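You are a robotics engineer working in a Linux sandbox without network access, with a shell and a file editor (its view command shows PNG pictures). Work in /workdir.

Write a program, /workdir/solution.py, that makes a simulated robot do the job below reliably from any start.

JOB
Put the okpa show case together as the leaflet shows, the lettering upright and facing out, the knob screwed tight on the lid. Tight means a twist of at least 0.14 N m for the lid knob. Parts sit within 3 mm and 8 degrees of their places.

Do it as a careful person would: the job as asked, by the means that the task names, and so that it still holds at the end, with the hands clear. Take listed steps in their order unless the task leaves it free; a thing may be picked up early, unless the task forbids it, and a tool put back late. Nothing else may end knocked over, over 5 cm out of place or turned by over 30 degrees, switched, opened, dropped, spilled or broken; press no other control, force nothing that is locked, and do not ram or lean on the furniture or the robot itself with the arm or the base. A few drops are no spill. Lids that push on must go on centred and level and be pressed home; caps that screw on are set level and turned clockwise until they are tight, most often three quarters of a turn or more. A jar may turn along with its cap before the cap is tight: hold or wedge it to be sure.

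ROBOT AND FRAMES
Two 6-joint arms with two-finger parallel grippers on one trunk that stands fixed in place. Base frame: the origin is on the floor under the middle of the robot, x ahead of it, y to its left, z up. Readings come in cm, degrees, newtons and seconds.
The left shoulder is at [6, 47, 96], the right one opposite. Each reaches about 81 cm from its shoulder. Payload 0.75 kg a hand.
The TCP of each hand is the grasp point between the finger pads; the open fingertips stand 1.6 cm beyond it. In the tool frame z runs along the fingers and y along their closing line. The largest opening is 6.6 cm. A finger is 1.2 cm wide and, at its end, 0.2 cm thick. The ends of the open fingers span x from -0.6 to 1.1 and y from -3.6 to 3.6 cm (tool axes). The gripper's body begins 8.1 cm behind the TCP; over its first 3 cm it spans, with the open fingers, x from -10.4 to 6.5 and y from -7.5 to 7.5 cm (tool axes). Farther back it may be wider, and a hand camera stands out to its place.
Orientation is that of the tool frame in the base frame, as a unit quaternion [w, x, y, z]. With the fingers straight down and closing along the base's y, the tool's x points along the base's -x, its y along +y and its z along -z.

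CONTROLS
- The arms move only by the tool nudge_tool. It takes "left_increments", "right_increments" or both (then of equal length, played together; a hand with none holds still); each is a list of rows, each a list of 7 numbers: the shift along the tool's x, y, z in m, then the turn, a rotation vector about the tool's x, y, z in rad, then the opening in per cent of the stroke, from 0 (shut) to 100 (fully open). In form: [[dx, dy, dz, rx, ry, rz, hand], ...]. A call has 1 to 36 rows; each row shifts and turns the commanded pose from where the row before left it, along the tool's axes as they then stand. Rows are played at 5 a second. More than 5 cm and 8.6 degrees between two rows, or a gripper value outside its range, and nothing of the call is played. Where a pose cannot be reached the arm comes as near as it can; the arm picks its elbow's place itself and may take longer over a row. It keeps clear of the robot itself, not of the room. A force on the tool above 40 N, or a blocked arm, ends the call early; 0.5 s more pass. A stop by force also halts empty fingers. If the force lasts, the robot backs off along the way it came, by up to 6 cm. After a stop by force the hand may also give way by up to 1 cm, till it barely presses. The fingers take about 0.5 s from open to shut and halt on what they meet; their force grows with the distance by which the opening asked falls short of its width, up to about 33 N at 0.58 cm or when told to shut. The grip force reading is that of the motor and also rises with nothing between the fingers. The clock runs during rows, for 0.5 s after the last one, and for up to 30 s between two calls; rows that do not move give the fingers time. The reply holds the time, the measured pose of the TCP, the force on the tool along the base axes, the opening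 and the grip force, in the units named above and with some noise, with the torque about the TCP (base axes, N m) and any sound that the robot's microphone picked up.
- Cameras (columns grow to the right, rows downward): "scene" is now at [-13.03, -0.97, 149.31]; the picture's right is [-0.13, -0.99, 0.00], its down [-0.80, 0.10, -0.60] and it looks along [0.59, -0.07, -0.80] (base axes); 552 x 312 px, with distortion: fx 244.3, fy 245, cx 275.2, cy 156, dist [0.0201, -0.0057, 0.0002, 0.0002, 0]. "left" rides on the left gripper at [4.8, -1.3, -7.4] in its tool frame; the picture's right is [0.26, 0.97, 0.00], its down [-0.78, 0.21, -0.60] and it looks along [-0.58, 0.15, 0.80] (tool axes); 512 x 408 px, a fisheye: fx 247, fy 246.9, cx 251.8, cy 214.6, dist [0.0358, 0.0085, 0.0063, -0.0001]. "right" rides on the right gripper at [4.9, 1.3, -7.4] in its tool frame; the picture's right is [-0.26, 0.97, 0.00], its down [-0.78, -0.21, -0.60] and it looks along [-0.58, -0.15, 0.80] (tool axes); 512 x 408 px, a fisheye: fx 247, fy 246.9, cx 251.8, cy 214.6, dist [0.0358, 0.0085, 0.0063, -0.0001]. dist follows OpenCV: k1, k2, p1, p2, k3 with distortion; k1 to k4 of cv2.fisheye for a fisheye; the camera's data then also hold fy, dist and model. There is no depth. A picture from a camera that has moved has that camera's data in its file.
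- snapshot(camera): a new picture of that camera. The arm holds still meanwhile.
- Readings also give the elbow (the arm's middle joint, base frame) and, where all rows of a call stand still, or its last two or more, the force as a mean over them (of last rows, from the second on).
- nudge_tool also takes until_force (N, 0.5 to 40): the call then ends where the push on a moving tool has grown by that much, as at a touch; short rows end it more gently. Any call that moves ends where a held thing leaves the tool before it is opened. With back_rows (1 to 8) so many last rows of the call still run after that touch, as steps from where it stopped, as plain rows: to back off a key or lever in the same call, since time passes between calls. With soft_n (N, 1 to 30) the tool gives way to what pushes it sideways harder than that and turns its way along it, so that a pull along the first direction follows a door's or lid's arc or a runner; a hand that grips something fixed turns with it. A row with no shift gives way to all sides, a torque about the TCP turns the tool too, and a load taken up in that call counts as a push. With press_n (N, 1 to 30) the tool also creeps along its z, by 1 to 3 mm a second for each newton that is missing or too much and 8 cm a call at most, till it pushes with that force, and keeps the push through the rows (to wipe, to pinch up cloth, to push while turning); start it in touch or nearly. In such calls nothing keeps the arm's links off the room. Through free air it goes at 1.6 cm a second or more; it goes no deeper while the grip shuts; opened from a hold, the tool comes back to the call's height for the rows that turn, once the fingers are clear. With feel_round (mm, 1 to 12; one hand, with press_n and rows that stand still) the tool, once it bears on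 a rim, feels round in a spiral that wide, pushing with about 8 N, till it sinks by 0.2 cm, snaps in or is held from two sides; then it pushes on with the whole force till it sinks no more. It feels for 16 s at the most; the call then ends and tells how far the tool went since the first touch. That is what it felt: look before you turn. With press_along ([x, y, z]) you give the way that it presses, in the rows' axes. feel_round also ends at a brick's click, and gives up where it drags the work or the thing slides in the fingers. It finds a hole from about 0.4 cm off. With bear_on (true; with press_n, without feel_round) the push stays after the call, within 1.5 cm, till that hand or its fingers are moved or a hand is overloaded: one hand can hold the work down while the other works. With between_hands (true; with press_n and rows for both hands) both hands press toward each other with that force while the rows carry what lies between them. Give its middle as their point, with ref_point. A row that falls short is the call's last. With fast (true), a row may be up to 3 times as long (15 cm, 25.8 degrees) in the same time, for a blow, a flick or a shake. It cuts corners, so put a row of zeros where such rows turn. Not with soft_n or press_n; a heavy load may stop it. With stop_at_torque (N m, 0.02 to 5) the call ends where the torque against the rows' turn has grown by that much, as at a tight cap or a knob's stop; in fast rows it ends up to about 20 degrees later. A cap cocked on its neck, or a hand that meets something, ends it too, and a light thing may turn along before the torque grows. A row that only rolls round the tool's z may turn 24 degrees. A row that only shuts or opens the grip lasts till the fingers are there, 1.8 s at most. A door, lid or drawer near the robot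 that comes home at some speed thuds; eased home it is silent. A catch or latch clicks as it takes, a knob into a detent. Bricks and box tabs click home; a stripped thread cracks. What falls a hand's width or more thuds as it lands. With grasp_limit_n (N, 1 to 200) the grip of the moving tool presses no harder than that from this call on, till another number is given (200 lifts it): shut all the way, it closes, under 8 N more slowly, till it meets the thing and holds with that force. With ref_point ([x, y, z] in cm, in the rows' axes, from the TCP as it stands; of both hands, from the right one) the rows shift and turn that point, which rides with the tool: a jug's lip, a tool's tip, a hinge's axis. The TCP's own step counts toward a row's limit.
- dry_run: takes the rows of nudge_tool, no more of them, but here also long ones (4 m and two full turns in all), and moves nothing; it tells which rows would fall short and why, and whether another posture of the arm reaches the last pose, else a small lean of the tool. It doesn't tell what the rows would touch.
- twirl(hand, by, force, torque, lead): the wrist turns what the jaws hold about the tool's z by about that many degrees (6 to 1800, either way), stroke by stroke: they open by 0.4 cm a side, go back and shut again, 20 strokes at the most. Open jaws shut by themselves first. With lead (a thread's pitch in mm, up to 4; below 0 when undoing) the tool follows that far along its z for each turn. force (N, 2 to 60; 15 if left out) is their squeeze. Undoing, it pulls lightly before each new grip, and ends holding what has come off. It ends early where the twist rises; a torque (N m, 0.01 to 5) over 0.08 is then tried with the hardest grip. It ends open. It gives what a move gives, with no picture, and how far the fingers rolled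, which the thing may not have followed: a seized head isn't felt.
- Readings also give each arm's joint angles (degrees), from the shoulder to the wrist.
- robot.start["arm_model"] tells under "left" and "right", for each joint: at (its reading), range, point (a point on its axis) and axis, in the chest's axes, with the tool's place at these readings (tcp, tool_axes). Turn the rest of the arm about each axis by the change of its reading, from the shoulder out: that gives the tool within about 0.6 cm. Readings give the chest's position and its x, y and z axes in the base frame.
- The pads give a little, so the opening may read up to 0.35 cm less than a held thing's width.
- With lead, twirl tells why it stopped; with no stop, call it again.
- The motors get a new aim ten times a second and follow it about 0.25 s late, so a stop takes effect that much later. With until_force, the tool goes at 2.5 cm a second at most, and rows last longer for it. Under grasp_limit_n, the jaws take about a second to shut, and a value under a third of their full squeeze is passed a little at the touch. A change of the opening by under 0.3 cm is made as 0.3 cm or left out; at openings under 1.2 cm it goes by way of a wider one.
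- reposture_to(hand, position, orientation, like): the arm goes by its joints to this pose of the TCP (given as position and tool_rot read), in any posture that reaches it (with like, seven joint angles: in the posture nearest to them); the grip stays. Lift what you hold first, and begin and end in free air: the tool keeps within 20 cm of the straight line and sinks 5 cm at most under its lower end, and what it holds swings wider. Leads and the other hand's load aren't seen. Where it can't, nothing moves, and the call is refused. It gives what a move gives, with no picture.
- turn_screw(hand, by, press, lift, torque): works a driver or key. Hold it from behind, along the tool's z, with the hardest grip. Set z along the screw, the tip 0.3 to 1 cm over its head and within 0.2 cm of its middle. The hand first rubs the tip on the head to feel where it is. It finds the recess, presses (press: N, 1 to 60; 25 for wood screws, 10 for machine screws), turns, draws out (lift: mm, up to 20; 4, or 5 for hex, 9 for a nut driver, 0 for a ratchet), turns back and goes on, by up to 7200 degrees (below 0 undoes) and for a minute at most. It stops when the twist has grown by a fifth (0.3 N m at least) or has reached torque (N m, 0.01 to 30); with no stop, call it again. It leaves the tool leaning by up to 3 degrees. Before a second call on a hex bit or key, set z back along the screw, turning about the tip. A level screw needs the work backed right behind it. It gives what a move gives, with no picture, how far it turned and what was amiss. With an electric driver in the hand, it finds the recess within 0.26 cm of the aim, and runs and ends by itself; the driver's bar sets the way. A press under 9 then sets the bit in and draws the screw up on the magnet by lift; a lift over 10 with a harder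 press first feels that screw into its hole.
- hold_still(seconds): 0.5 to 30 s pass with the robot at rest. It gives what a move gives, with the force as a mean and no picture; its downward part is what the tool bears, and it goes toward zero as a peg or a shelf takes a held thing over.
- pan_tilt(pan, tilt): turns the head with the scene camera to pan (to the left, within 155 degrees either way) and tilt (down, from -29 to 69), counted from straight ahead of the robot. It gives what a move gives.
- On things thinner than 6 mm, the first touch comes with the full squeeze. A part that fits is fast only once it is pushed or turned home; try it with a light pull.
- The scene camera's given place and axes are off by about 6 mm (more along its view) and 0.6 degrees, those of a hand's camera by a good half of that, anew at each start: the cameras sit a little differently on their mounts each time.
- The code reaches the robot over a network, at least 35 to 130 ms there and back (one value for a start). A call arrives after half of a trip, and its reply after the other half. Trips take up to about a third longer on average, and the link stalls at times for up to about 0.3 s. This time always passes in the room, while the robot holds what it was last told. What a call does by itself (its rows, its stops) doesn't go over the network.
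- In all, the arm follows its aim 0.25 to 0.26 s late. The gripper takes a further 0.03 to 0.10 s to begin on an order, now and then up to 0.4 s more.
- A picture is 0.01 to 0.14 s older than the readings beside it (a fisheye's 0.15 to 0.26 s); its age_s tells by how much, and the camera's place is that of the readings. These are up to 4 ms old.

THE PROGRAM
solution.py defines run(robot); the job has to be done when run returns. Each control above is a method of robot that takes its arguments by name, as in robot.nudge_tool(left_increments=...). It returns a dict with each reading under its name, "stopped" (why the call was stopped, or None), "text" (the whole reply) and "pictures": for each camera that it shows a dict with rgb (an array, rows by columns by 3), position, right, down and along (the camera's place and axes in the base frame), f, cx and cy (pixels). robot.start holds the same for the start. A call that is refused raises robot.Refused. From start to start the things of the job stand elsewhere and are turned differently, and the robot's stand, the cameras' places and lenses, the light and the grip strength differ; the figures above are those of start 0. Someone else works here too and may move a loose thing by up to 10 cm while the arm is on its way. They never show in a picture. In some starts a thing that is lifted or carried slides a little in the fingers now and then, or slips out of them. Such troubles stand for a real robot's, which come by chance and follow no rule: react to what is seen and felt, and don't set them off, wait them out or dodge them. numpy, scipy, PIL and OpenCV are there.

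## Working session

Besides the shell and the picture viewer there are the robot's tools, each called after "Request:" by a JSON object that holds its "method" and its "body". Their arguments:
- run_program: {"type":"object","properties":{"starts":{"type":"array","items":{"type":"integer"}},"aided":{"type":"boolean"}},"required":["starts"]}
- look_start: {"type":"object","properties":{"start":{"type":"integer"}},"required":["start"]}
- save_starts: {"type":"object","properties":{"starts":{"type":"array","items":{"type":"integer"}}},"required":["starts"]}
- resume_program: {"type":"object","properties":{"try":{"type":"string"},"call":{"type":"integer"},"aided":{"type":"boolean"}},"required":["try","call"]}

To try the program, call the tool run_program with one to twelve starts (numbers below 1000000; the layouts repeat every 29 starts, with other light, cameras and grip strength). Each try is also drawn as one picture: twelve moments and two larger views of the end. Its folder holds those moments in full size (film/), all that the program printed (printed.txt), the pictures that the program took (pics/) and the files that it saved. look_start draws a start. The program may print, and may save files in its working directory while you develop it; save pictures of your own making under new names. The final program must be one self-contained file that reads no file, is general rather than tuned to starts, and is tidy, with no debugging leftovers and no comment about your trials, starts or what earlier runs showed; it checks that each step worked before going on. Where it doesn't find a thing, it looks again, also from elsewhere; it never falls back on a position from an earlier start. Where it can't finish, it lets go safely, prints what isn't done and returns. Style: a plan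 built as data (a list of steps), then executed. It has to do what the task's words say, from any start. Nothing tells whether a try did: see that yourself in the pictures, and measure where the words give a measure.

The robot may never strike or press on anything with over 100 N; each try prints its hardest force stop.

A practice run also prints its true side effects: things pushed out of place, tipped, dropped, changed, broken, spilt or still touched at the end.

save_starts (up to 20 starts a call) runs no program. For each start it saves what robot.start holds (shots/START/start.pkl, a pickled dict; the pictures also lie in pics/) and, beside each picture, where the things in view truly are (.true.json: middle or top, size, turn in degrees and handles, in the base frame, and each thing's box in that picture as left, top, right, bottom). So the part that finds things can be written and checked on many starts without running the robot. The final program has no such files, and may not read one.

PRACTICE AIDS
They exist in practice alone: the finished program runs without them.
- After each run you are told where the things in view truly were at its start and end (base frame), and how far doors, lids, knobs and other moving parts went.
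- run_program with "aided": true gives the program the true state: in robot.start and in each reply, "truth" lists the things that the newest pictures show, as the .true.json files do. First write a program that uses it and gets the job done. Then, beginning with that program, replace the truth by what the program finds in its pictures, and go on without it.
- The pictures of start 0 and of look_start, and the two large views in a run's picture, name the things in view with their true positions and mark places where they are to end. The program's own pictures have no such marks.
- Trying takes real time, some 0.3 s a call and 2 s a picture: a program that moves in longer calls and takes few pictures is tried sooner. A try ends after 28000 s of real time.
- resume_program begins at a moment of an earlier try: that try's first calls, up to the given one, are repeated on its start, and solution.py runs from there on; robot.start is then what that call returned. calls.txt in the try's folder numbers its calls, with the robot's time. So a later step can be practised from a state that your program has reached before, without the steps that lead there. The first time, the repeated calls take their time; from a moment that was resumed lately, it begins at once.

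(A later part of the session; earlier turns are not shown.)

```bash
cd /workdir && wc -l src/*.py && cat build.sh && ls runs | tail -20 && ls dev
```

```text
   182 src/c1_geometry.py
   183 src/c2_shapes.py
   218 src/c3_vision.py
   198 src/c4_world.py
   133 src/c5_arm.py
   321 src/c6_planning.py
   144 src/c7_finding.py
   441 src/c8_job.py
   431 src/c9_skills.py
  2251 total
#!/bin/bash
# build.sh EXPERIMENT : development build
cd /workdir
cat src/c*.py dev/common.py "$@" dev/tail.py > solution.py
python3 -m py_compile solution.py
020_start27
021_start27
022_start1
022_start11
022_start3
022_start5
022_start7
022_start9
023_start1
023_start11
023_start16
023_start20
023_start3
023_start9
024_start10
024_start13
024_start18
024_start2
024_start24
024_start6
a1.py
a10.py
a2.py
a3.py
a4.py
a5.py
a6.py
a7.py
a8.py
a9.py
b1.py
b2.py
b3.py
b4.py
b5.py
b6.py
b7.py
b8.py
b9.py
c1.py
c2.py
c3.py
c4.py
c5.py
c6.py
c7.py
calls.py
common.py
d1.py
d2.py
d3.py
e1.py
e2.py
e3.py
e4.py
exp.sh
f1.py
f2.py
f3.py
f4.py
f5.py
g1.py
h1.py
h2.py
h3.py
h4.py
h5.py
i1.py
i2.py
i3.py
j1.py
j2.py
j3.py
j4.py
j5.py
j6.py
j7.py
j8.py
j9.py
k1.py
k2.py
k3.py
k4.py
k5.py
layouts.py
ls.py
lv.py
m1.py
m2.py
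m3.py
m4.py
m5.py
moved.py
off.py
plot.py
r1.py
r2.py
r3.py
rec.py
replay.py
s1.py
s2.py
sheet.py
snap.py
tail.py
tb.sh
tru.py
tw.py
v0.py
v1.py
x1.py
x2.py
x3.py
x_base.py
y1.py
y2.py
y3.py
z1.py
```

```bash
cd /workdir && cat src/c8_job.py
```

```text
# ------------------------------------------------------------------------------------- the workshop

RESTING, ASKEW = spread(0.7, 0.7, 0.02, 0.05, 0.05, 3), spread(0, 0, 0.2, 1, 1, 0)
IN_STAND, FALLEN = spread(0.1, 0.1, 0.1, 1, 1, 2), spread(0.2, 0.2, 0.3, 1, 1, 3)


class Part(Thing):
    """A part of the case.  Until it has a seat, it keeps where it was taken from and how far it has to rise to come free."""

    def __init__(self, world, name, parent, local, covariance, kind):
        super().__init__(world, name, parent, local, covariance, kind.shape)
        self.kind, self.seat, self.origin, self.rise = kind, None, (parent, local), kind.stand_depth
        self.alternatives, self.gripped, self.tried = [], None, Counter()
        self.fallen, self.votes = False, np.zeros(2)

    @property
    def held(self):
        return isinstance(self.parent, Arm)

    @property
    def stray(self):
        """A part may have slid between the pads; a standing pane can only have moved along its slots."""
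        if self.held:
            return seen_from(inv(self.local), spread(0.3, 0.01, 0.4, self.kind.give, 3, 0.3))
        if self.fallen:
            return FALLEN
        return Thing.stray if self.shape.screens else spread(0.3, 0.02, 0, 0, 0, 0.1)

    @property
    def screens(self):
        """In their rack the panes mirror each other too much to be seen through."""
        return self.shape.screens or self.shape.boxes * (self.parent is self.origin[0])

    def guesses(self, share):
        """A held part may have slid down or turned between the pads."""
        out = list(self.alternatives)
        if self.held and share < CONVINCING:
            down, body = unit(-self.parent.pose[2, :3] * [1, 0, 1]), Space(boxes_of(self, np.eye(4)))
            starts = [shift(*slide * down) @ self.gripped for slide in np.arange(0, 5, 1.2)]
            starts += [self.local] * int(min(apart(start, self.local)[1] for start in starts) > 6)
            out += [turn('y', angle) @ start for start in starts for angle in (0, 9, -9, 18, -18)
                    if body.distance(apply(inv(start), PAD[None])).min() < 0.1]
        return out

    def orient(self, picture, camera):
        """Rolls the axes of a fallen post to where its grooves have been seen."""
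        self.votes = self.votes + grooves(picture, inv(self.pose) @ camera.pose, self.world.solids(self.pose, self))
        print('  grooves', self.votes)  # DEV
        while self.votes.min() < 0:
            self.world.attach(self, self.parent, turn('z', 90))
            self.votes, self.gripped = self.votes[::-1] * [1, -1], self.local

    def flip(self):
        """A post is the same with its ends swapped."""
        self.world.attach(self, self.parent, POST_FLIP)
        self.votes, self.gripped = self.votes[::-1], self.local


@dataclass
class Transfer:
    """How a part gets into a seat of this depth: directly, or by way of a pose at which it changes hands."""
    part: Part
    base: Thing
    seat: np.ndarray
    depth: float
    pick: Hold
    place: Hold
    cost: float
    relay: np.ndarray | None = None

    def tool(self, height):
        """The tool pose that puts the part, as it sits in the hand, this high over its seat."""
        return shift(z=height) @ self.base.pose @ self.seat @ inv(self.part.local)

    def errors(self):
        """Where each foot of the part is, counted from its place in the seat."""
        feet = np.c_[self.part.kind.feet, np.zeros(len(self.part.kind.feet))]
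        return apply(inv(self.base.pose @ self.seat) @ self.part.pose, feet) - feet

    def beside(self, aside=(0, 0)):
        return np.abs(self.errors()[:, :2] - aside).max()

    def height(self):
        return self.errors()[:, 2].max()

    def clearance(self):
        return self.errors()[:, 2].min()

    def astray(self):
        return max(self.beside(), self.height())


class Workshop(Robot):
    """The robot with what it knows of the table, and its ways of moving about there."""

    def __init__(self, link):
        super().__init__(link)
        world = self.world
        self.table = Thing(world, 'table', None, shift(z=74), spread(0.001, 0.001, 0.4, 0.05, 0.05, 0.001), Shape([], [TABLE], []))
        self.plinth = Thing(world, 'plinth', self.table, np.eye(4), RESTING, plinth_shape())
        self.leaflet = Thing(world, 'leaflet', self.table, np.eye(4), RESTING, leaflet_shape())
        self.boards = [Thing(world, name, self.table, np.eye(4), RESTING, shape)
                       for name, shape in (('post board', post_board_shape()), ('pane board', pane_board_shape()))]
        post, short, long = post_kind(), pane_kind(SHORT_PANE), pane_kind(LONG_PANE)
        self.posts = [Part(world, 'post', self.boards[0], stand, spread(0.05, 0.05, 0.02, 0.3, 0.3, 1), post) for stand in POST_STANDS]
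        self.lettered, *self.short_panes, self.plain = self.panes = [
            Part(world, name, self.boards[1], stand, spread(0.15, 0.05, 0.02, 0.5, 0.05, 0.3), kind) for name, kind, stand
            in zip(('lettered pane', 'short pane', 'short pane', 'plain pane'), (long, short, short, long), PANE_STANDS)]
        self.frame, self.lid, self.knob = [Part(world, name, self.table, np.eye(4), RESTING, kind) for name, kind
                                           in (('top frame', frame_kind()), ('lid', lid_kind()), ('knob', knob_kind()))]
        self.parts, self.suspects = self.posts + self.panes + [self.frame, self.lid, self.knob], []

    def other(self, arm):
        return self.left if arm is self.right else self.right

    def space(self, without=(), arm=None):
        """Everything that stands or may stand about, the strips beside the boards, and the given arm with what it holds."""
        things = [self.table, self.plinth, self.leaflet, *self.boards, *[part for part in self.parts if not part.held]]
        boxes = [box for thing in things if thing.present and thing not in without for box in boxes_of(thing)]
        boxes += [(board.pose, block(22, 22, 0, height, 21, (gap + 22) * side))
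                  for board, side in zip(self.boards, (1, -1)) if board.present for gap, height in ((17, 5), (22, 13))]
        if arm is not None:
            boxes += arm_boxes(arm) + (boxes_of(arm.held) if arm.held and arm.held not in without else [])
        return Space(boxes + self.suspects + [(np.eye(4), PLATFORM)])

    def home(self, arm):
        return shift(30, 40 * arm.side, 106) @ pointing(-25 * arm.side, 10)

    def load(self, arm):
        """Points on the held part in the tool's frame, and below them the room that it needs if it slides."""
        if arm.held is None:
            return None
        points = apply(arm.held.local, arm.held.shape.points(2.0))
        return np.vstack([points, points - 1.5 * arm.pose[2, :3]])

    def drive(self, arm, goal, margins=(2.5, 1.0)):
        opening, space = arm.opening if arm.held else max(arm.opening, arm.grip * STROKE / 100), self.space(arm=self.other(arm))
        waypoints = next(filter(None, (route(arm, goal, space, opening, self.load(arm), margin) for margin in margins)), None)
        if waypoints is None:
            raise NoWay(f'no clear way for the {arm.name} arm')
        self.follow({arm: [q for leg in zip(waypoints, waypoints[1:]) for q in paced(leg, arm.side, 2.5 if arm.held else 3.5)]})

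    def park(self, arm):
        if apart(arm.pose, self.home(arm))[0] > 3:
            self.drive(arm, self.home(arm))

    def travel(self, arm, goal):
        """Goes to a true tool pose by a clear way; the other arm steps aside if it has to."""
        other = self.other(arm)
        if other.held is None and Space(arm_boxes(other)).room(arm, [arm.posture(goal)], STROKE, self.load(arm))[0] < 3:
            self.park(other)
        try:
            self.drive(arm, goal, (2.5,))
        except NoWay:
            if other.held is None:
                self.park(other)
            self.drive(arm, goal)

    def holds(self, kind, grasps, rest, rise, space, drops=(0.0,), leans=(0.0,)):
        """All holds with these grasps on a part at a resting pose, by arm and number of the grasp."""
        found = {}
        for arm, (i, (grasp, _)), lean in itertools.product(self.arms, enumerate(grasps), leans):
            if not (lean and (arm, i) in found and found[arm, i].cost < 1.5):
                way = hold(arm, kind, grasp, rest, rise, space, drops, lean)
                if way is not None and ((arm, i) not in found or way.cost < found[arm, i].cost):
                    found[arm, i] = way
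        return found

    def transfer(self, part, base, seats, depth):
        """The best way to bring a part, from where it rests or from the hand, to one of these seats; with no base, into the other hand."""
        kind, space, grasps = part.kind, self.space([part]), part.kind.grasps
        if part.held:
            grasps = grasps + [(inv(part.local), 0.0)]
            picks = {(part.parent, len(grasps) - 1): Hold(part.parent, inv(part.local), 0.0, PARTING)}
        else:
            picks = self.holds(kind, grasps, part.pose, part.rise + 1, space, leans=kind.leans)
        costs = [cost + part.tried[grasp.tobytes()] for grasp, cost in grasps]
        places = [(seat, key, place) for seat in seats
                  for key, place in self.holds(kind, grasps, base.pose @ seat, depth + HOVER, space, kind.drops).items()]
        best = min((Transfer(part, base, seat, depth, picks[key], place, costs[key[1]] + picks[key].cost + place.cost)
                    for seat, key, place in places if key in picks), key=lambda option: option.cost, default=None)
        if base is None:
            places = [(None, (arm, k), Hold(arm, grasp, 0.0, PARTING)) for arm in self.arms for k, (grasp, _) in enumerate(grasps)]
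        relays = [(RELAY_COST + 0.6 * costs[i] + pick.cost + costs[k] + place.cost, k, seat, pick, place)
                  for (arm, i), pick in picks.items() for seat, (taker, k), place in places if arm is not taker and k < len(kind.grasps)]
        tries = 0
        for cost, k, seat, pick, place in sorted(relays, key=lambda relay: relay[0]):
            if tries > 60 or (best is not None and best.cost < cost):
                break
            if sharing(kind, pick.grasp)[k]:
                tries, at = tries + 1, meeting(kind, pick, place, space, part.fallen)
                if at is not None:
                    return Transfer(part, base, seat, depth, pick, place, cost, at)
        return best

    def goal_for_plinth(self, front):
        """Each part goes in best by the arm that fetches it; the panes' rack leaves only some of their grasps free."""
        def job(part, seat, side, relay, direct=None, turns=(0,)):
            seat, steep = shift(z=part.kind.seat_depth + HOVER) @ seat, [way for way in part.kind.grasps if way[0][2, 2] < -0.6]
            return [(side, steep if direct is None else direct, seat @ turn('z', angle), 0) for angle in turns] + [(-side, steep, seat, relay)]

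        def free(pane):
            picks = self.holds(pane.kind, pane.kind.grasps, pane.pose, pane.rise + 1, self.space([pane]))
            return [pane.kind.grasps[i] for arm, i in picks if arm is self.right]

        lid_seat, knob, short = FRAME_SEAT @ LID_SEAT, self.knob, self.short_panes[0]
        jobs = [job(post, seat, 1, RELAY_COST) for post, seat in zip(self.posts, POST_SEATS)]
        jobs += [job(short, seat, -1, 2 * RELAY_COST, free(short), (0, 180)) for seat in SHORT_SEATS]
        jobs += [job(self.plain, seat, -1, RELAY_COST) for seat in LONG_SEATS]
        jobs += [job(self.frame, FRAME_SEAT, 1, np.inf), job(self.lid, lid_seat, -1, np.inf),
                 job(knob, lid_seat @ KNOB_SEAT, 1, np.inf)]
        from_above = upright(knob.kind.grasps)[:1]
        jobs += 3 * [[(side, from_above, shift(z=2) @ lid_seat @ KNOB_SEAT, extra) for side, extra in ((1, 0), (-1, 0.7))]]
        return work_place(self.plinth, self.boards, front, jobs)


# ------------------------------------------------------------------------------------------ looking

class Observer(Workshop):
    """Finds the things and keeps track of them."""

    def __init__(self, link):
        super().__init__(link)
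        self.patterns = {self.boards[0]: BOARD_PATTERN, self.boards[1]: PANE_BOARD_PATTERN, self.plinth: PLINTH_PATTERN,
                         self.frame: FRAME_PATTERN, self.leaflet: LEAFLET_PATTERN, self.lid: LID_PATTERN, self.knob: KNOB_PATTERN}
        self.lookalikes = {self.frame: [self.plinth], self.leaflet: [self.plinth], self.lid: [self.plinth, self.leaflet],
                           self.knob: [self.leaflet, self.lettered]}
        self.wanted, self.earlier, self.front = set(self.patterns), None, None
        for thing in self.wanted:
            thing.lost = True

    def regard(self, arm, *focus):
        return self.recognise(*self.snapshot(arm), *focus)

    def recognise(self, picture, camera, *focus):
        """Matches a picture first to the large things and then to those in focus; returns what was seen."""
        large = [thing for thing in (self.plinth, *self.boards, self.frame, self.lid) if thing.present and thing not in focus]
        large.sort(key=lambda thing: -self.world.in_view(picture, camera, thing))
        seen = [thing for thing in large + list(focus) if self.world.observe(picture, camera, thing)]
        for post in self.posts:
            if post.fallen and post in seen:
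                post.orient(picture, camera)
        return seen

    def watch(self, arm, points, face, anew, busy=()):
        """Brings an arm's camera to where it sees these points, square to a face if there is one, clear of the other arm's coming tool poses."""
        worker, points, here = self.other(arm), np.array(points), arm.camera.pose[:3, 3]
        boxes = [box for tool in busy for box in arm_boxes(worker, worker.posture(tool))]
        spaces, target = (self.space(arm=worker), Space(boxes)), points.mean(0)
        solids = self.world.solids(without=arm)
        fingers = [ConvexHull(finger_corners(STROKE, side)).equations for side in (1, -1)]
        toward = heading(pose(np.c_[target - shoulder(arm.side), Y, Z]))
        options = []
        for tool in [arm.pose] + [shift(*target) @ pointing(toward + swing, tilt) @ shift(2, 0, -distance)
                                  for swing in range(-80, 81, 20) for tilt in (15, 30, 45, 60, 72) for distance in (13, 18, 24, 31)]:
            cost = strain(arm, arm.posture(tool))[0] if stretch(tool, arm.side) < REACH else np.inf
            if np.isfinite(cost):
                eye, local = (tool @ arm.camera.local)[:3, 3], apply(inv(tool), points)
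                ahead = unit(apply(inv(arm.camera.local), local))[:, 2] > np.cos(np.radians(44))
                seen = ahead & ~hidden(points, eye, solids) & ~hidden(local, arm.camera.local[:3, 3], fingers)
                aslant = 3 * max(0.0, 0.8 - abs(unit(eye - target) @ face))
                moving = 2 * (np.linalg.norm(eye - here) < 9) if anew else 0.15 * bool(options)
                options.append((aslant + 0.3 * cost + np.linalg.norm(eye - target) / 20 + 3 * (1 - seen.mean()) + moving, tool))
        arm.grip = 100.0
        for _, tool in sorted(options, key=lambda option: option[0]):
            if min(space.room(arm, [arm.posture(tool)], STROKE)[0] for space in spaces) > 3:
                if apart(tool, arm.pose)[0] > 0.5 or arm.opening < STROKE - 0.5:
                    self.travel(arm, tool)
                return

    def behold(self, arm, part, anew=False):
        """Takes a free arm's camera to a part and looks at it."""
        points = apply(part.pose, 1.02 * part.shape.points(8) + 0.1 * Z)
        self.watch(arm, points, part.pose[:3, :3] @ part.kind.face, anew)
        return part in self.regard(arm, part)

    def nearest_arm(self, thing):
        return self.left if thing.pose[1, 3] > 0 else self.right

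    def examine(self, part):
        """Looks closely, from two sides, at a part whose place is only roughly known."""
        arm = self.nearest_arm(part)
        seen = [self.behold(arm, part, anew) for anew in (False, True)]
        part.alternatives = []
        if not any(seen):
            part.lost = True
            self.miss(part)

    def miss(self, thing):
        """The thing has to be searched for."""
        self.wanted.add(thing)
        self.world.loosen(thing, spread(0.7, 0.7, 0, 0, 0, 3))
        raise Trouble(f'the {thing.name} is not where it was')

    def lose(self, part):
        """Notes a part as dropped; the frame, the lid and the knob are first looked for straight below."""
        self.world.attach(part, self.table)
        part.rise = part.kind.stand_depth
        if part in self.patterns:
            below = self.supports(part).rest(flat(*part.local[:2, 3], 0, heading(part.local)), self.patterns[part].sole)
            self.world.put(part, self.table, below, RESTING + 2 * ASKEW)
            part.alternatives = [below @ flat(x, y, 0, 0) for x, y in circle(1.5, 6)]
        else:
            part.lost = True
            self.wanted.add(part)

    def on_table(self, boxes):
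        return [(inv(self.table.pose) @ at, box) for at, box in boxes]

    def supports(self, thing):
        """What the thing may lie on: a large part on the boards or on top of the case, a small one on anything flat."""
        if thing is self.knob or thing in self.posts:
            boxes = [box for other in (*self.boards, self.plinth, self.frame, self.lid) if other.present for box in boxes_of(other)]
        else:
            boxes = [boxes_of(board)[0] for board in self.boards if board.present and thing in self.parts]
        if thing in self.parts and all(post.seat is not None for post in self.posts):
            boxes.append((self.plinth.pose @ FRAME_SEAT, block(*CASE_HALF, 0, FRAME_SOCKET if thing is self.frame else FRAME_HEIGHT)))
        return Heights(self.on_table(boxes))

    def locate(self, thing, survey, camera):
        """Searches a picture for a thing by its pattern."""
        pattern, heights, (xs, ys) = self.patterns[thing], self.supports(thing), TABLE_AREA
        if thing in self.boards:
            ys = ys[ys > 0] if thing is self.boards[0] else ys[ys < 0]
        ignore = [box for other in self.lookalikes.get(thing, []) if other.present for box in boxes_of(other)]
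        found = survey.search(pattern, xs, ys, heights, self.on_table(ignore))
        print('  locate', thing.name, [(P6(place), '%.2f' % score) for place, score in found])  # DEV
        if not found:
            return
        place = found[0][0]
        if abs(wrap(heading(place) - heading(thing.pose))) > 90:
            place = place @ turn('z', 180)
        local = heights.rest(place, pattern.sole)
        self.world.put(thing, self.table, local, RESTING + ASKEW * (local[2, 2] < 0.9999) + spread(5, 5, 0, 0, 0, 0))
        self.world.fuse(thing, camera, inv(camera.pose) @ thing.pose, np.diag([1.5, 1.5, 0, 0, 0, 0]))
        self.wanted.discard(thing)
        if thing is self.knob:
            thing.alternatives = [survey.along_sight(place, height) for height in (0, BOARD_TOP, RACK_TOP)]

    def traces(self, post, survey):
        """Near where a post was dropped, its stand and each change in the picture give poses that it may have, with their spreads."""
        survey.compare(self.earlier)
        heights, (x, y, _) = self.supports(post), apply(post.pose, POST_LENGTH / 2 * Z)
        xs, ys = np.arange(max(x - 20, self.front - 2), x + 20), np.arange(y - 20, y + 20)
        stand = inv(self.table.pose) @ post.origin[0].pose @ post.origin[1]
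        ignore = boxes_of(post, stand) + self.on_table(arm_boxes(self.left) + arm_boxes(self.right))
        if np.hypot(*stand[:2, 3] - (x, y)) < 5:
            yield [(stand @ turn('z', roll), spread(0.1, 0.1, 0.1, 3, 3, 2)) for roll in range(0, 360, 90)]
        for _ in range(3):
            lying = survey.search(LYING_PATTERN, xs, ys, heights, ignore, 7)
            print('  trace', *['%s %.2f' % (P6(place)[[0, 1, 2, 5]], score) for place, score in lying])  # DEV
            if not lying:
                return
            rests = [heights.rest(place @ shift(0, aside), LYING_PATTERN.sole) for place, _ in lying for aside in (0, 1, -1, 2, -2)]
            starts = [(rest @ side, seen_from(inv(side), spread(1, 0.5, 0.12, 4, 1, 4)))
                      for rest in rests for side in POST_LYING @ turn('z', np.arange(0, 360, 90))]
            for foot, _ in survey.search(STANDING_PATTERN, xs, ys, heights, ignore):
                starts += [(survey.along_sight(foot, height) @ turn('z', roll), spread(0.7, 0.7, 0.2, 1, 1, 10))
                           for height in (0, 0.75, PLINTH_TOP) for roll in range(0, 360, 20)]
            yield starts
            ignore += boxes_of(post, rests[0] @ POST_LYING)

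    def identify(self, post, starts):
        """Looks from three sides whether the post is near one of these poses on the table."""
        places, views = [self.table.pose @ at for at, _ in starts], []
        ends = np.vstack([apply(place, [2 * Z, POST_LENGTH * Z]) for place in places[::8]])
        arm = self.left if ends[:, 1].mean() > 0 else self.right
        self.suspects = [(place, block(1.5, 1.5, 0, POST_LENGTH)) for place in places[::9] if place[2, 2] > 0.9]
        for face in ((-1, 0, 0), (-0.7, 0.7, 0), (-0.7, -0.7, 0)):
            self.watch(arm, ends, 0.85 * places[0][:3, :3] @ face, bool(views))
            picture, camera = self.snapshot(arm)
            self.recognise(picture, camera)
            views.append((picture, inv(self.table.pose) @ camera.pose, self.world.solids(self.table.pose)))
        evidence, at, votes = max((pin_down(post.shape, views, *start) for start in starts), key=lambda fit: fit[0])
        print('  pinned %.1f' % evidence, apply(at, [0, 0, 7.75]), at[:3, 2], votes, [(t['centre'], t['yaw'], t['tilt']) for t in tr(self.link, post)])  # DEV
        if evidence > 28:
            self.world.put(post, self.table, at, FALLEN)
            post.fallen, post.votes, self.suspects = True, votes, []
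        return evidence > 28

    def retrace(self, part, survey):
        """Finds a post or pane that has been dropped.  A pane is too clear to be found elsewhere than in its slots."""
        self.lose(part)
        if part in self.panes:
            self.world.put(part, *part.origin, IN_STAND)
        elif not any(self.identify(part, starts) for starts in list(self.traces(part, survey))):
            raise Trouble('the post that was dropped is not to be found')
        self.wanted.discard(part)

    def search(self, arm):
        picture, camera = self.snapshot(arm)
        survey = Survey(picture, inv(self.table.pose) @ camera.pose, self.front)
        self.front = survey.front
        for thing in [thing for thing in self.patterns if thing in self.wanted]:
            self.locate(thing, survey, camera)
        self.recognise(picture, camera)
        return survey

    def survey(self):
        """With the arms out of the way and the hands open, searches for what is wanted."""
        for arm in self.arms:
            arm.grip = 0.0 if arm.held else 100.0
            self.park(arm)
        survey = self.search(None)
        for part in self.wanted.intersection(self.posts + self.panes):
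            self.retrace(part, survey)
        if not any(post.fallen for post in self.posts):
            self.earlier = survey.picture

    def lookouts(self):
        return [(arm, shift(x, y * arm.side, 100) @ pointing(-35 * arm.side, tilt))
                for x, y, tilt in ((38, 22, 15), (48, 38, 10), (52, 12, 20)) for arm in self.arms]

    def require(self, *things):
        """Makes sure that these things are found, with the hands' cameras if the scene camera does not show them."""
        for arm, tool in self.lookouts():
            if not all(thing.present for thing in things) and arm.held is None:
                self.travel(arm, tool)
                self.regard(arm)
                self.search(arm)
        for thing in things:
            if not thing.present:
                raise Trouble(f'the {thing.name} is nowhere to be seen')

    def scout(self):
        """Finds the things, and learns from them how far the hands truly are from their readings."""
        for arm in self.arms:
            above = shift(z=max(0.0, 106 - arm.pose[2, 3])) @ arm.pose
            self.follow({arm: paced([arm.joints, arm.posture(above), arm.posture(self.home(arm))], arm.side)})
        self.turn_head(0, 50)
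        self.front = None
        self.survey()
        for arm, tool in self.lookouts()[:2]:
            self.regard(arm)
            self.travel(arm, tool)
            if len(self.regard(arm)) < 2:
                self.wanted.update(self.patterns)
                arm.forget()
                raise Trouble(f'the {arm.name} hand does not see the table as expected')
        self.require(self.plinth, self.leaflet, *self.boards)
        self.front = Survey(self.earlier, inv(self.table.pose) @ self.scene_camera.pose).front
```

```bash
cd /workdir && cat src/c9_skills.py
```

```text
# ----------------------------------------------------------------------------------------- handling

ASIDES = [(0, 0), (0, 0), (0, 0.15), (0, -0.15), (0.15, 0), (-0.15, 0), (0, 0)]
LET_GO, IN_GROOVES = spread(0.12, 0.12, 0.3, 1.2, 1.2, 1.5), spread(0.12, 0.04, 0.3, 0.2, 1, 0.3)
LEANING, LAID_IN = spread(0.12, 0.12, 0.06, 2.5, 2.5, 1.5), spread(0.1, 0.1, 0.03, 0.1, 0.1, 0.5)
TIGHT = 0.25


class Assembler(Observer):
    """The skills: fetching, handing over, setting in and screwing."""

    def holding(self, arm, part):
        return abs(arm.opening - part.kind.width + 0.08) < min(0.45, part.kind.width / 2)

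    def approach(self, part, way):
        """Brings the open fingers round a part, looking as they near it; a pane shows only by what it stands in."""
        arm, expected = way.arm, part.pose
        arm.grip = 100 * part.kind.opening / STROKE
        for move, share in ((self.travel, 1), (self.glide, 0.4)):
            move(arm, way.tool(part.pose) @ exp(share * log(way.exit)))
            seen = self.regard(arm, part)
            if share == 1 and not (part.held or part in seen or (part.parent in seen and part not in self.posts)):
                self.miss(part.parent if part.parent in self.boards and part.parent not in seen else part)
            if np.any(np.greater(apart(expected, part.pose), (2, 15))):
                raise Trouble(f'the {part.name} is not placed as it seemed')
        self.settle(arm, way.tool(part.pose))
        print('  at grasp', D6(way.tool(part.pose), arm.pose), S6(self.world.doubt(arm, part)))  # DEV

    def grab(self, part, way):
        arm, kind = way.arm, part.kind
        self.approach(part, way)
        self.set_grip(arm, 0)
        if not self.holding(arm, part):
            self.release(arm, kind.opening, way.exit)
            if part.held:
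                raise Trouble(f'the second hand did not get hold of the {part.name}')
            self.miss(part)
        self.world.attach(part, arm)
        self.world.loosen(part, seen_from(inv(part.local), spread(0.04, 0.5, 0.04, 3, 0.7, 3)))
        squared = np.diag([0, 0.03 ** -2, 0, np.radians(kind.give) ** -2, 0, np.radians(kind.give) ** -2])
        self.world.fuse(arm, part, way.grasp, squared)
        arm.held, part.gripped, part.alternatives = part, part.local, []

    def release(self, arm, width, way):
        self.set_grip(arm, width)
        arm.held = None
        self.glide(arm, arm.pose @ way)

    def recheck(self, arm, viewers, doubt=1.0):
        """Makes sure that the part is still in hand and measures anew how it sits there; returns what was seen."""
        part = arm.held
        if not self.holding(arm, part):
            raise Trouble(f'the {part.name} has slipped out')
        before = part.local  # DEV
        self.world.loosen(part, seen_from(inv(part.local), spread(0.1, 0.01, 0.15, part.kind.give, 1.5, 0.3) * doubt ** 2))
        seen = [thing for viewer in viewers for thing in self.regard(viewer, part)]
        print('  in hand moved', D6(inv(before), inv(part.local)), S6(self.world.doubt(arm, part)), arm.opening)  # DEV
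        return seen

    def as_planned(self, way):
        part = way.arm.held
        distance, angle = apart(way.grasp, inv(part.local))
        if distance > 0.9 or angle > 7:
            raise Trouble(f'the {part.name} has shifted in the fingers')

    def fetch(self, part, way):
        """Takes a part and lifts it clear; one that slides and stays in its stand is let go again."""
        arm, parent = way.arm, part.parent
        self.grab(part, way)
        start, local = part.pose, inv(parent.pose) @ part.pose
        if parent is self.table and not part.fallen:
            part.origin = parent, local
        self.glide(arm, raised(arm, shift(z=part.rise + 1) @ arm.pose, 2.5), 0.5)
        self.recheck(arm, [arm])
        lifted = (part.pose - start)[2, 3]
        if lifted < part.rise + 0.2:
            self.press(arm, shift(z=-lifted) @ arm.pose)
            self.world.put(part, parent, local, IN_STAND)
            self.release(arm, part.kind.opening, way.exit)
            raise Trouble(f'the {part.name} did not come free')
        self.as_planned(way)

    def hand_over(self, move):
        part, giver, taker = move.part, move.pick.arm, move.place.arm
        self.travel(giver, move.relay @ inv(part.local))
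        self.recheck(giver, [giver])
        if not self.behold(taker, part):
            self.behold(taker, part, anew=True)
        self.as_planned(move.pick)
        self.grab(part, replace(move.place, exit=PARTING))
        self.release(giver, part.kind.opening, PARTING)
        self.recheck(taker, self.arms)

    def attend(self, move, anew):
        """Brings the camera of the free hand to bear on the seat."""
        kind, seat = move.part.kind, move.base.pose @ move.seat
        busy = [move.tool(height) @ way for height in (0, move.depth / 2, move.depth) for way in (np.eye(4), move.place.exit) if move.part.held]
        self.watch(self.other(move.place.arm), apply(seat, kind.sights), seat[:3, :3] @ kind.face, anew, busy)

    def bring(self, move):
        """Holds the part over its seat, with the other hand's camera on the spot."""
        part, arm = move.part, move.place.arm
        self.travel(arm, raised(arm, move.tool(move.depth + HOVER), 2.0))
        for anew in (False, True):
            self.attend(move, anew)
            seen = self.recheck(arm, (arm, self.other(arm)), 2.0)
            if part in seen and move.base in seen + [self.table]:
                break
        if move.base not in seen + [self.table]:
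            self.miss(move.base)
        self.as_planned(move.place)

    def enter(self, move, aside, strict):
        """Lines the part up while it comes down, then dips it; tells whether it went in or met the rim."""
        arm, depth = move.place.arm, move.depth
        helper, offset = self.other(arm), shift(*(move.base.pose @ move.seat)[:3, :2] @ np.array(aside))
        self.glide(arm, offset @ move.tool(depth + 1.0), 0.4)
        self.recheck(arm, (arm, helper), 0.7)
        self.as_planned(move.place)
        for height in (0.7, 0.5, 0.35, 0.3, 0.3):
            self.glide(arm, offset @ move.tool(depth + height), 0.3)
            self.regard(arm, move.part)
            print('   line', D6(move.base.pose @ move.seat, move.part.pose))  # DEV
            if height < 0.6 and move.beside(aside) < 0.12:
                break
        for dip, felt, seen in [(1.2, 0.25, 0.4 if strict else -1)] if depth < 1 else [(0.9, 0.25, 0.3), (1.8, 1.0, 0.8)]:
            self.press(arm, shift(z=depth - dip - move.height()) @ arm.pose if dip > 1.5 else offset @ move.tool(depth - dip), 0.3)
            print('  felt', D6(move.base.pose @ move.seat, move.part.pose), '%.2f' % (move.height() - depth), arm.force)  # DEV
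            if move.height() > depth - felt:
                return False
            self.world.loosen(arm, arm.stray / 4)
            self.recheck(arm, [helper], 1.5)
            print('  dip', D6(move.base.pose @ move.seat, move.part.pose), '%.2f %.2f' % (move.beside(), move.height() - depth), arm.force)  # DEV
            if move.height() > depth - seen:
                return False
        return True

    def glazing(self, move):
        return move.part in self.panes and move.base is self.plinth

    def splayed(self, move):
        """Whether the posts at a pane's ends lean apart, as they do when an end has missed its groove."""
        posts = sorted(self.posts, key=lambda post: apart(post.local, move.seat)[0])[:2]
        for look in range(3):
            if look:
                self.attend(move, True)
            picture, camera = self.snapshot(self.other(move.place.arm))
            fits = [self.world.measure(picture, camera, post, post.local) for post in posts]
            print('  fits', [fit and float(round(fit.share, 2)) for fit in fits])  # DEV
            if all(fit is not None and fit.good for fit in fits):
                first, second = (apply(inv(fit.camera), [0 * Z, POST_LENGTH * Z]) for fit in fits)
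                feet, tops = np.linalg.norm(first - second, axis=1)
                print('  splay %.2f' % (tops - feet), move.part.held, [(t['centre'], t['tilt']) for p in posts for t in tr(self.link, p)])  # DEV
                return tops - feet > 0.85
        return False

    def lower(self, move, strict):
        """Takes a part that has entered down to its seat; tells whether it got there."""
        arm, last = move.place.arm, move.place.drop - 0.7
        for height in (10, 7.5, 5, 2.3) if self.glazing(move) else (last,):
            self.press(arm, move.tool(height), 0.6)
            print('  down', height, D6(move.base.pose @ move.seat, move.part.pose), arm.force)  # DEV
            if move.depth > 1 and move.height() > max(height, 0) + 0.9:
                return False
        if self.glazing(move):
            if strict and self.splayed(move):
                return False
            self.press(arm, move.tool(max(last, 0.3)), 0.6)
        return True

    def insert(self, move):
        arm = move.place.arm
        for attempt, aside in enumerate(ASIDES):
            if self.enter(move, aside, attempt < 2) and self.lower(move, attempt < 5):
                return
            self.press(arm, shift(z=move.depth + 1.2 - move.clearance()) @ arm.pose, 0.6)
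        raise Trouble(f'the {move.part.name} does not go in')

    def confirm(self, move):
        """Looks whether a part that was let go sits in its seat."""
        part, arm = move.part, move.place.arm
        if self.glazing(move) and self.splayed(move):
            self.world.put(part, move.base, shift(z=1.2) @ move.seat, IN_GROOVES)
            part.rise = move.depth - 1
            raise Trouble(f'the {part.name} is wedged between the posts')
        opaque = part not in self.panes
        part.alternatives = [move.seat @ shift(z=height) for height in (0.8, 1.7) if opaque and height < move.depth + 0.5]
        seen = any([part in self.regard(viewer, part) for viewer in (self.other(arm), arm)])
        for viewer in (self.other(arm), arm):
            if not seen or (opaque and move.astray() > 0.4):
                seen = self.behold(viewer, part, True) or seen
        print('  left', seen, D6(move.seat, part.local), S6(self.world.doubt(part, move.base)))  # DEV
        part.alternatives, part.rise = [], max(move.depth - move.clearance(), 0.5)
        if not seen:
            self.lose(part)
            raise Trouble(f'the {part.name} is not to be seen in its place')
        if (opaque and move.astray() > 0.45) or (part.fallen and apart(move.seat, part.local)[1] > 45):
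            raise Trouble(f'the {part.name} does not sit right')
        part.fallen = False

    def take_up(self, move):
        print(describe(move))  # DEV
        if not move.part.held:
            move.part.tried[move.pick.grasp.tobytes()] += 0.5
            self.fetch(move.part, move.pick)
        if move.relay is not None:
            self.hand_over(move)

    def carry_out(self, move):
        part, arm = move.part, move.place.arm
        self.take_up(move)
        self.bring(move)
        try:
            self.insert(move)
            self.press(arm, arm.pose)
        except Trouble:
            self.take(self.link.hold_still(seconds=1))
            if self.holding(arm, part):
                raise
        self.world.put(part, move.base, move.seat, IN_GROOVES if self.glazing(move) else LET_GO)
        self.release(arm, part.kind.opening, move.place.exit)
        self.confirm(move)

    def set_back(self, part):
        """Returns the part in hand to where it was taken from."""
        parent, local = part.origin
        move = self.transfer(part, parent, [local @ turn('z', angle) for angle in ((0, 90, 180, 270) if part in self.posts else (0,))],
                             part.kind.stand_depth)
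        if move is None:
            raise Trouble(f'no way to set the {part.name} back')
        self.carry_out(move)

    def choose(self, parts, base, places, turns):
        """The handiest transfer of one of these parts to the first place that has one; a fallen post may go in with either end."""
        def handiest(place):
            moves = [self.transfer(part, base, [place @ turn('z', angle) for angle in turns], part.kind.seat_depth) for part in parts]
            return min(filter(None, moves), key=lambda move: move.cost, default=None)

        for place in places:
            move = handiest(place)
            if parts[0].fallen:
                parts[0].flip()
                other = handiest(place)
                if other is not None and (move is None or other.cost < move.cost):
                    return other
                parts[0].flip()
            if move is not None:
                return move
        return None

    def fit(self, parts, base, places, turns):
        """Builds one of these parts into the free place that is farthest from where they are kept."""
        loose = [part for part in parts if part.seat is None]
        if base in self.wanted or not any(part.held for part in loose):
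            self.survey()
        self.require(base, *loose)
        loose = [part for part in loose if part.held or part.fallen or part.parent is base][:1] or loose
        for part in [part for part in loose if part.alternatives]:
            self.examine(part)
        free = [place for place in places if all(part.seat is None or part.parent is not base or apart(place, part.seat)[0] > 1 for part in self.parts)]
        free.sort(key=lambda place: -np.linalg.norm((base.pose @ place)[:3, 3] - shoulder(1 if parts is self.posts else -1)))
        move = self.choose(loose, base, free, turns)
        if move is None and loose[0].fallen and (detour := self.transfer(loose[0], None, [], 0)):
            self.take_up(detour)
            move = self.choose(loose, base, free, turns)
        if move is None:
            if loose[0].held:
                self.set_back(loose[0])
            raise Trouble(f'no way to bring the {loose[0].name} to its place')
        self.carry_out(move)
        self.build_in(move)

    def build_in(self, move):
        part = move.part
        part.seat = move.seat
        self.patterns.pop(part, None)
        self.world.put(part, move.base, move.seat, LEANING if part in self.posts + self.panes else LAID_IN)
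        if part is self.frame:
            self.patterns.pop(self.plinth, None)
        if part in self.posts:
            self.plinth.shape = replace(self.plinth.shape, edges=self.plinth.shape.edges + [edge.moved(move.seat) for edge in part.shape.edges])

    def tighten(self):
        """Twirls the knob until the wrist meets the tight torque twice in a row."""
        knob, stops = self.knob, 0
        ways = self.holds(knob.kind, upright(knob.kind.grasps), knob.pose, 0, self.space([knob])).values()
        if not ways:
            raise Trouble('the knob is out of reach from above')
        way = min(ways, key=lambda way: way.cost + abs(way.arm.posture(way.tool(knob.pose))[5] - 20 * way.arm.side) / 100)
        for _ in range(12):
            self.approach(knob, way)
            reply = self.take(self.link.twirl(hand=way.arm.name, by=450, torque=TIGHT, lead=1.0))
            print('twirl', reply['stopped'], reply.get('fingers rolled'), reply.get('strokes'), tr(self.link, knob))  # DEV
            way.arm.anchor()
            self.release(way.arm, STROKE, way.exit)
            self.world.loosen(knob, spread(0.02, 0.02, 0.12, 0, 0, 0))
            self.world.loosen(self.plinth, spread(0.2, 0.2, 0, 0, 0, 2))
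            self.regard(way.arm, knob)
            print('screwed', P6(knob.local), P6(self.plinth.pose))  # DEV
            stops = stops + 1 if 'torque asked for' in (reply['stopped'] or '') else 0
            if stops == 2:
                return
        raise Trouble('the knob does not get tight')

    def socket_grips(self, goal):
        """For each arm a tool pose, in the plinth's frame, with the shut fingers' tip square in the mouth of a socket."""
        space, options = self.space([self.plinth]), {}
        for arm, corner in itertools.product(self.arms, CORNERS):
            mouth = self.plinth.pose @ shift(*SOCKET_AT * corner, PLINTH_TOP)
            toward = heading(pose(np.c_[mouth[:3, 3] - shoulder(arm.side), Y, Z]))
            for tilt, swing in itertools.product(range(10, 41, 5), (0, -20, 20)):
                square = wrap(toward + swing - heading(mouth), 90)
                tool = shift(*mouth[:3, 3]) @ pointing(toward + swing, tilt, square) @ shift(-0.35, 0, -1.56)
                postures = [arm.posture(shift(z=height) @ tool) for height in (-1, 5)]
                arrival = arm.posture(shift(*apply(goal @ inv(self.plinth.pose), mouth[:3, 3]) - mouth[:3, 3] - Z) @ tool)
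                cost = strain(arm, postures).max() + min(strain(arm, arrival)[0], 6) + (tilt / 25) ** 2 + abs(swing) / 100
                if stretch(shift(z=5) @ tool, arm.side) < REACH and space.room(arm, postures, 0).min() > 0:
                    options.setdefault(arm, []).append((cost, corner, tool))
        pairs = sorted(itertools.product(*[options.get(arm, []) for arm in self.arms]), key=lambda pair: pair[0][0] + pair[1][0])
        for (_, corner, left), (_, other, right) in pairs:
            coming = [self.right.posture(shift(z=height) @ right) for height in (0, 5)]
            if corner != other and Space(arm_boxes(self.left, self.left.posture(left))).room(self.right, coming, 0).min() > 1.5:
                return {self.left: inv(self.plinth.pose) @ left, self.right: inv(self.plinth.pose) @ right}
        raise Trouble('the plinth is out of reach')

    def draw_plinth(self):
        """Slides the plinth, with a fingertip of each hand in a socket, to where both arms reach all of its seats."""
        if self.wanted:
            self.survey()
        plinth, goal = self.plinth, self.goal_for_plinth(self.front)
        if np.all(np.less(apart(plinth.pose, goal), (1.5, 4))):
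            return
        grips = self.socket_grips(goal)
        for arm, grip in grips.items():
            arm.grip = 0.0
            (self.travel if arm is self.left else self.drive)(arm, shift(z=5) @ plinth.pose @ grip)
            for move, back in ((self.glide, 2.0), (self.settle, 0.6)):
                if plinth not in self.regard(arm):
                    self.miss(plinth)
                move(arm, plinth.pose @ grip @ shift(z=-back))
        for arm, grip in grips.items():
            self.press(arm, plinth.pose @ grip @ shift(z=1.1))
        tips = {arm: apply(inv(plinth.pose) @ arm.pose, [0.35, 0, 1.56]) for arm in grips}
        print('  tips', *tips.values())  # DEV
        if max(tip[2] for tip in tips.values()) > PLINTH_TOP - 0.25:
            raise Trouble('a fingertip is not in its socket')
        self.play({arm: arm.aims([arm.posture(shift(*apply(at, tip) - apply(plinth.pose, tip)) @ arm.pose)
                                  for at in between(plinth.pose, goal, 0.8, 2)]) for arm, tip in tips.items()})
        self.world.put(plinth, self.table, inv(self.table.pose) @ goal, RESTING)
        self.follow({arm: arm.line(shift(z=4) @ arm.pose @ shift(z=-2)) for arm in grips})
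        if not any([plinth in self.regard(arm) for arm in grips]):
            self.miss(plinth)
        print('plinth', P6(goal), P6(plinth.pose))  # DEV
        if not np.all(np.less(apart(plinth.pose, goal), (2, 6))):
            raise Trouble('the plinth did not follow the fingers')

    def recover(self):
        """After a trouble: notes what has been dropped, and draws empty hands back from what they are close to."""
        self.take(self.link.hold_still(seconds=1))
        for arm in self.arms:
            self.world.loosen(arm, arm.stray)
            if arm.held and not self.holding(arm, arm.held):
                self.lose(arm.held)
                arm.held = None
            if arm.held is None and self.space().room(arm, [arm.joints], arm.opening)[0] < 1:
                self.press(arm, raised(arm, arm.pose @ shift(z=-3), 3), 0.8)

    def withdraw(self):
        """Lets go of what is in hand, back in its stand or else set down, and takes the hands clear."""
        for arm in self.arms:
            if arm.held:
                with contextlib.suppress(Trouble):
                    self.set_back(arm.held)
        for arm in self.arms:
            if arm.held:
                part = arm.held
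                self.press(arm, shift(z=-self.space([part]).drop(apply(part.pose, part.shape.points()))) @ arm.pose, 0.8)
                self.world.attach(part, self.table)
                self.release(arm, part.kind.opening, PARTING)
        for arm in self.arms:
            self.park(arm)


# ----------------------------------------------------------------------------------------- the plan

@dataclass
class Step:
    task: str
    action: callable
    arguments: tuple = ()
    attempts: int = 9


def plan(job):
    plinth, either_way = job.plinth, (0, 180)
    return [Step('find the parts', job.scout, attempts=3),
            Step('draw the plinth within reach', job.draw_plinth, attempts=4),
            *[Step(f'stand post {n} in the plinth', job.fit, (job.posts, plinth, POST_SEATS, (0,))) for n in (1, 2, 3, 4)],
            *[Step(f'slide in short pane {n}', job.fit, (job.short_panes, plinth, SHORT_SEATS, either_way)) for n in (1, 2)],
            Step('slide in the plain long pane', job.fit, ([job.plain], plinth, LONG_SEATS, either_way)),
            Step('slide in the lettered pane, lettering outward', job.fit, ([job.lettered], plinth, LONG_SEATS, (0,))),
            Step('set the top frame on the posts', job.fit, ([job.frame], plinth, [FRAME_SEAT], either_way)),
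            Step('lay the lid in the frame', job.fit, ([job.lid], job.frame, [LID_SEAT], either_way)),
            Step('set the knob on the stud', job.fit, ([job.knob], job.lid, [KNOB_SEAT], range(0, 360, 72))),
            Step('screw the knob tight', job.tighten, attempts=3)]


def execute(job, step):
    """Tries a step until its own checks pass; tells whether they did."""
    for _ in range(step.attempts):
        try:
            step.action(*step.arguments)
            done(job, step)  # DEV
            return True
        except (Trouble, job.link.Refused) as trouble:
            print(f'{step.task}: {trouble}')
            troubled(job, step, trouble)  # DEV
            job.recover()
    return False


def run(robot):
    job = Assembler(robot)
    steps = plan(job)
    while steps and execute(job, steps[0]):
        steps.pop(0)
    try:
        job.withdraw()
    except (Trouble, robot.Refused) as trouble:
        print(f'take the hands clear: {trouble}')
    print('Not done: ' + '; '.join(step.task for step in steps) if steps else 'The show case is together.')
```

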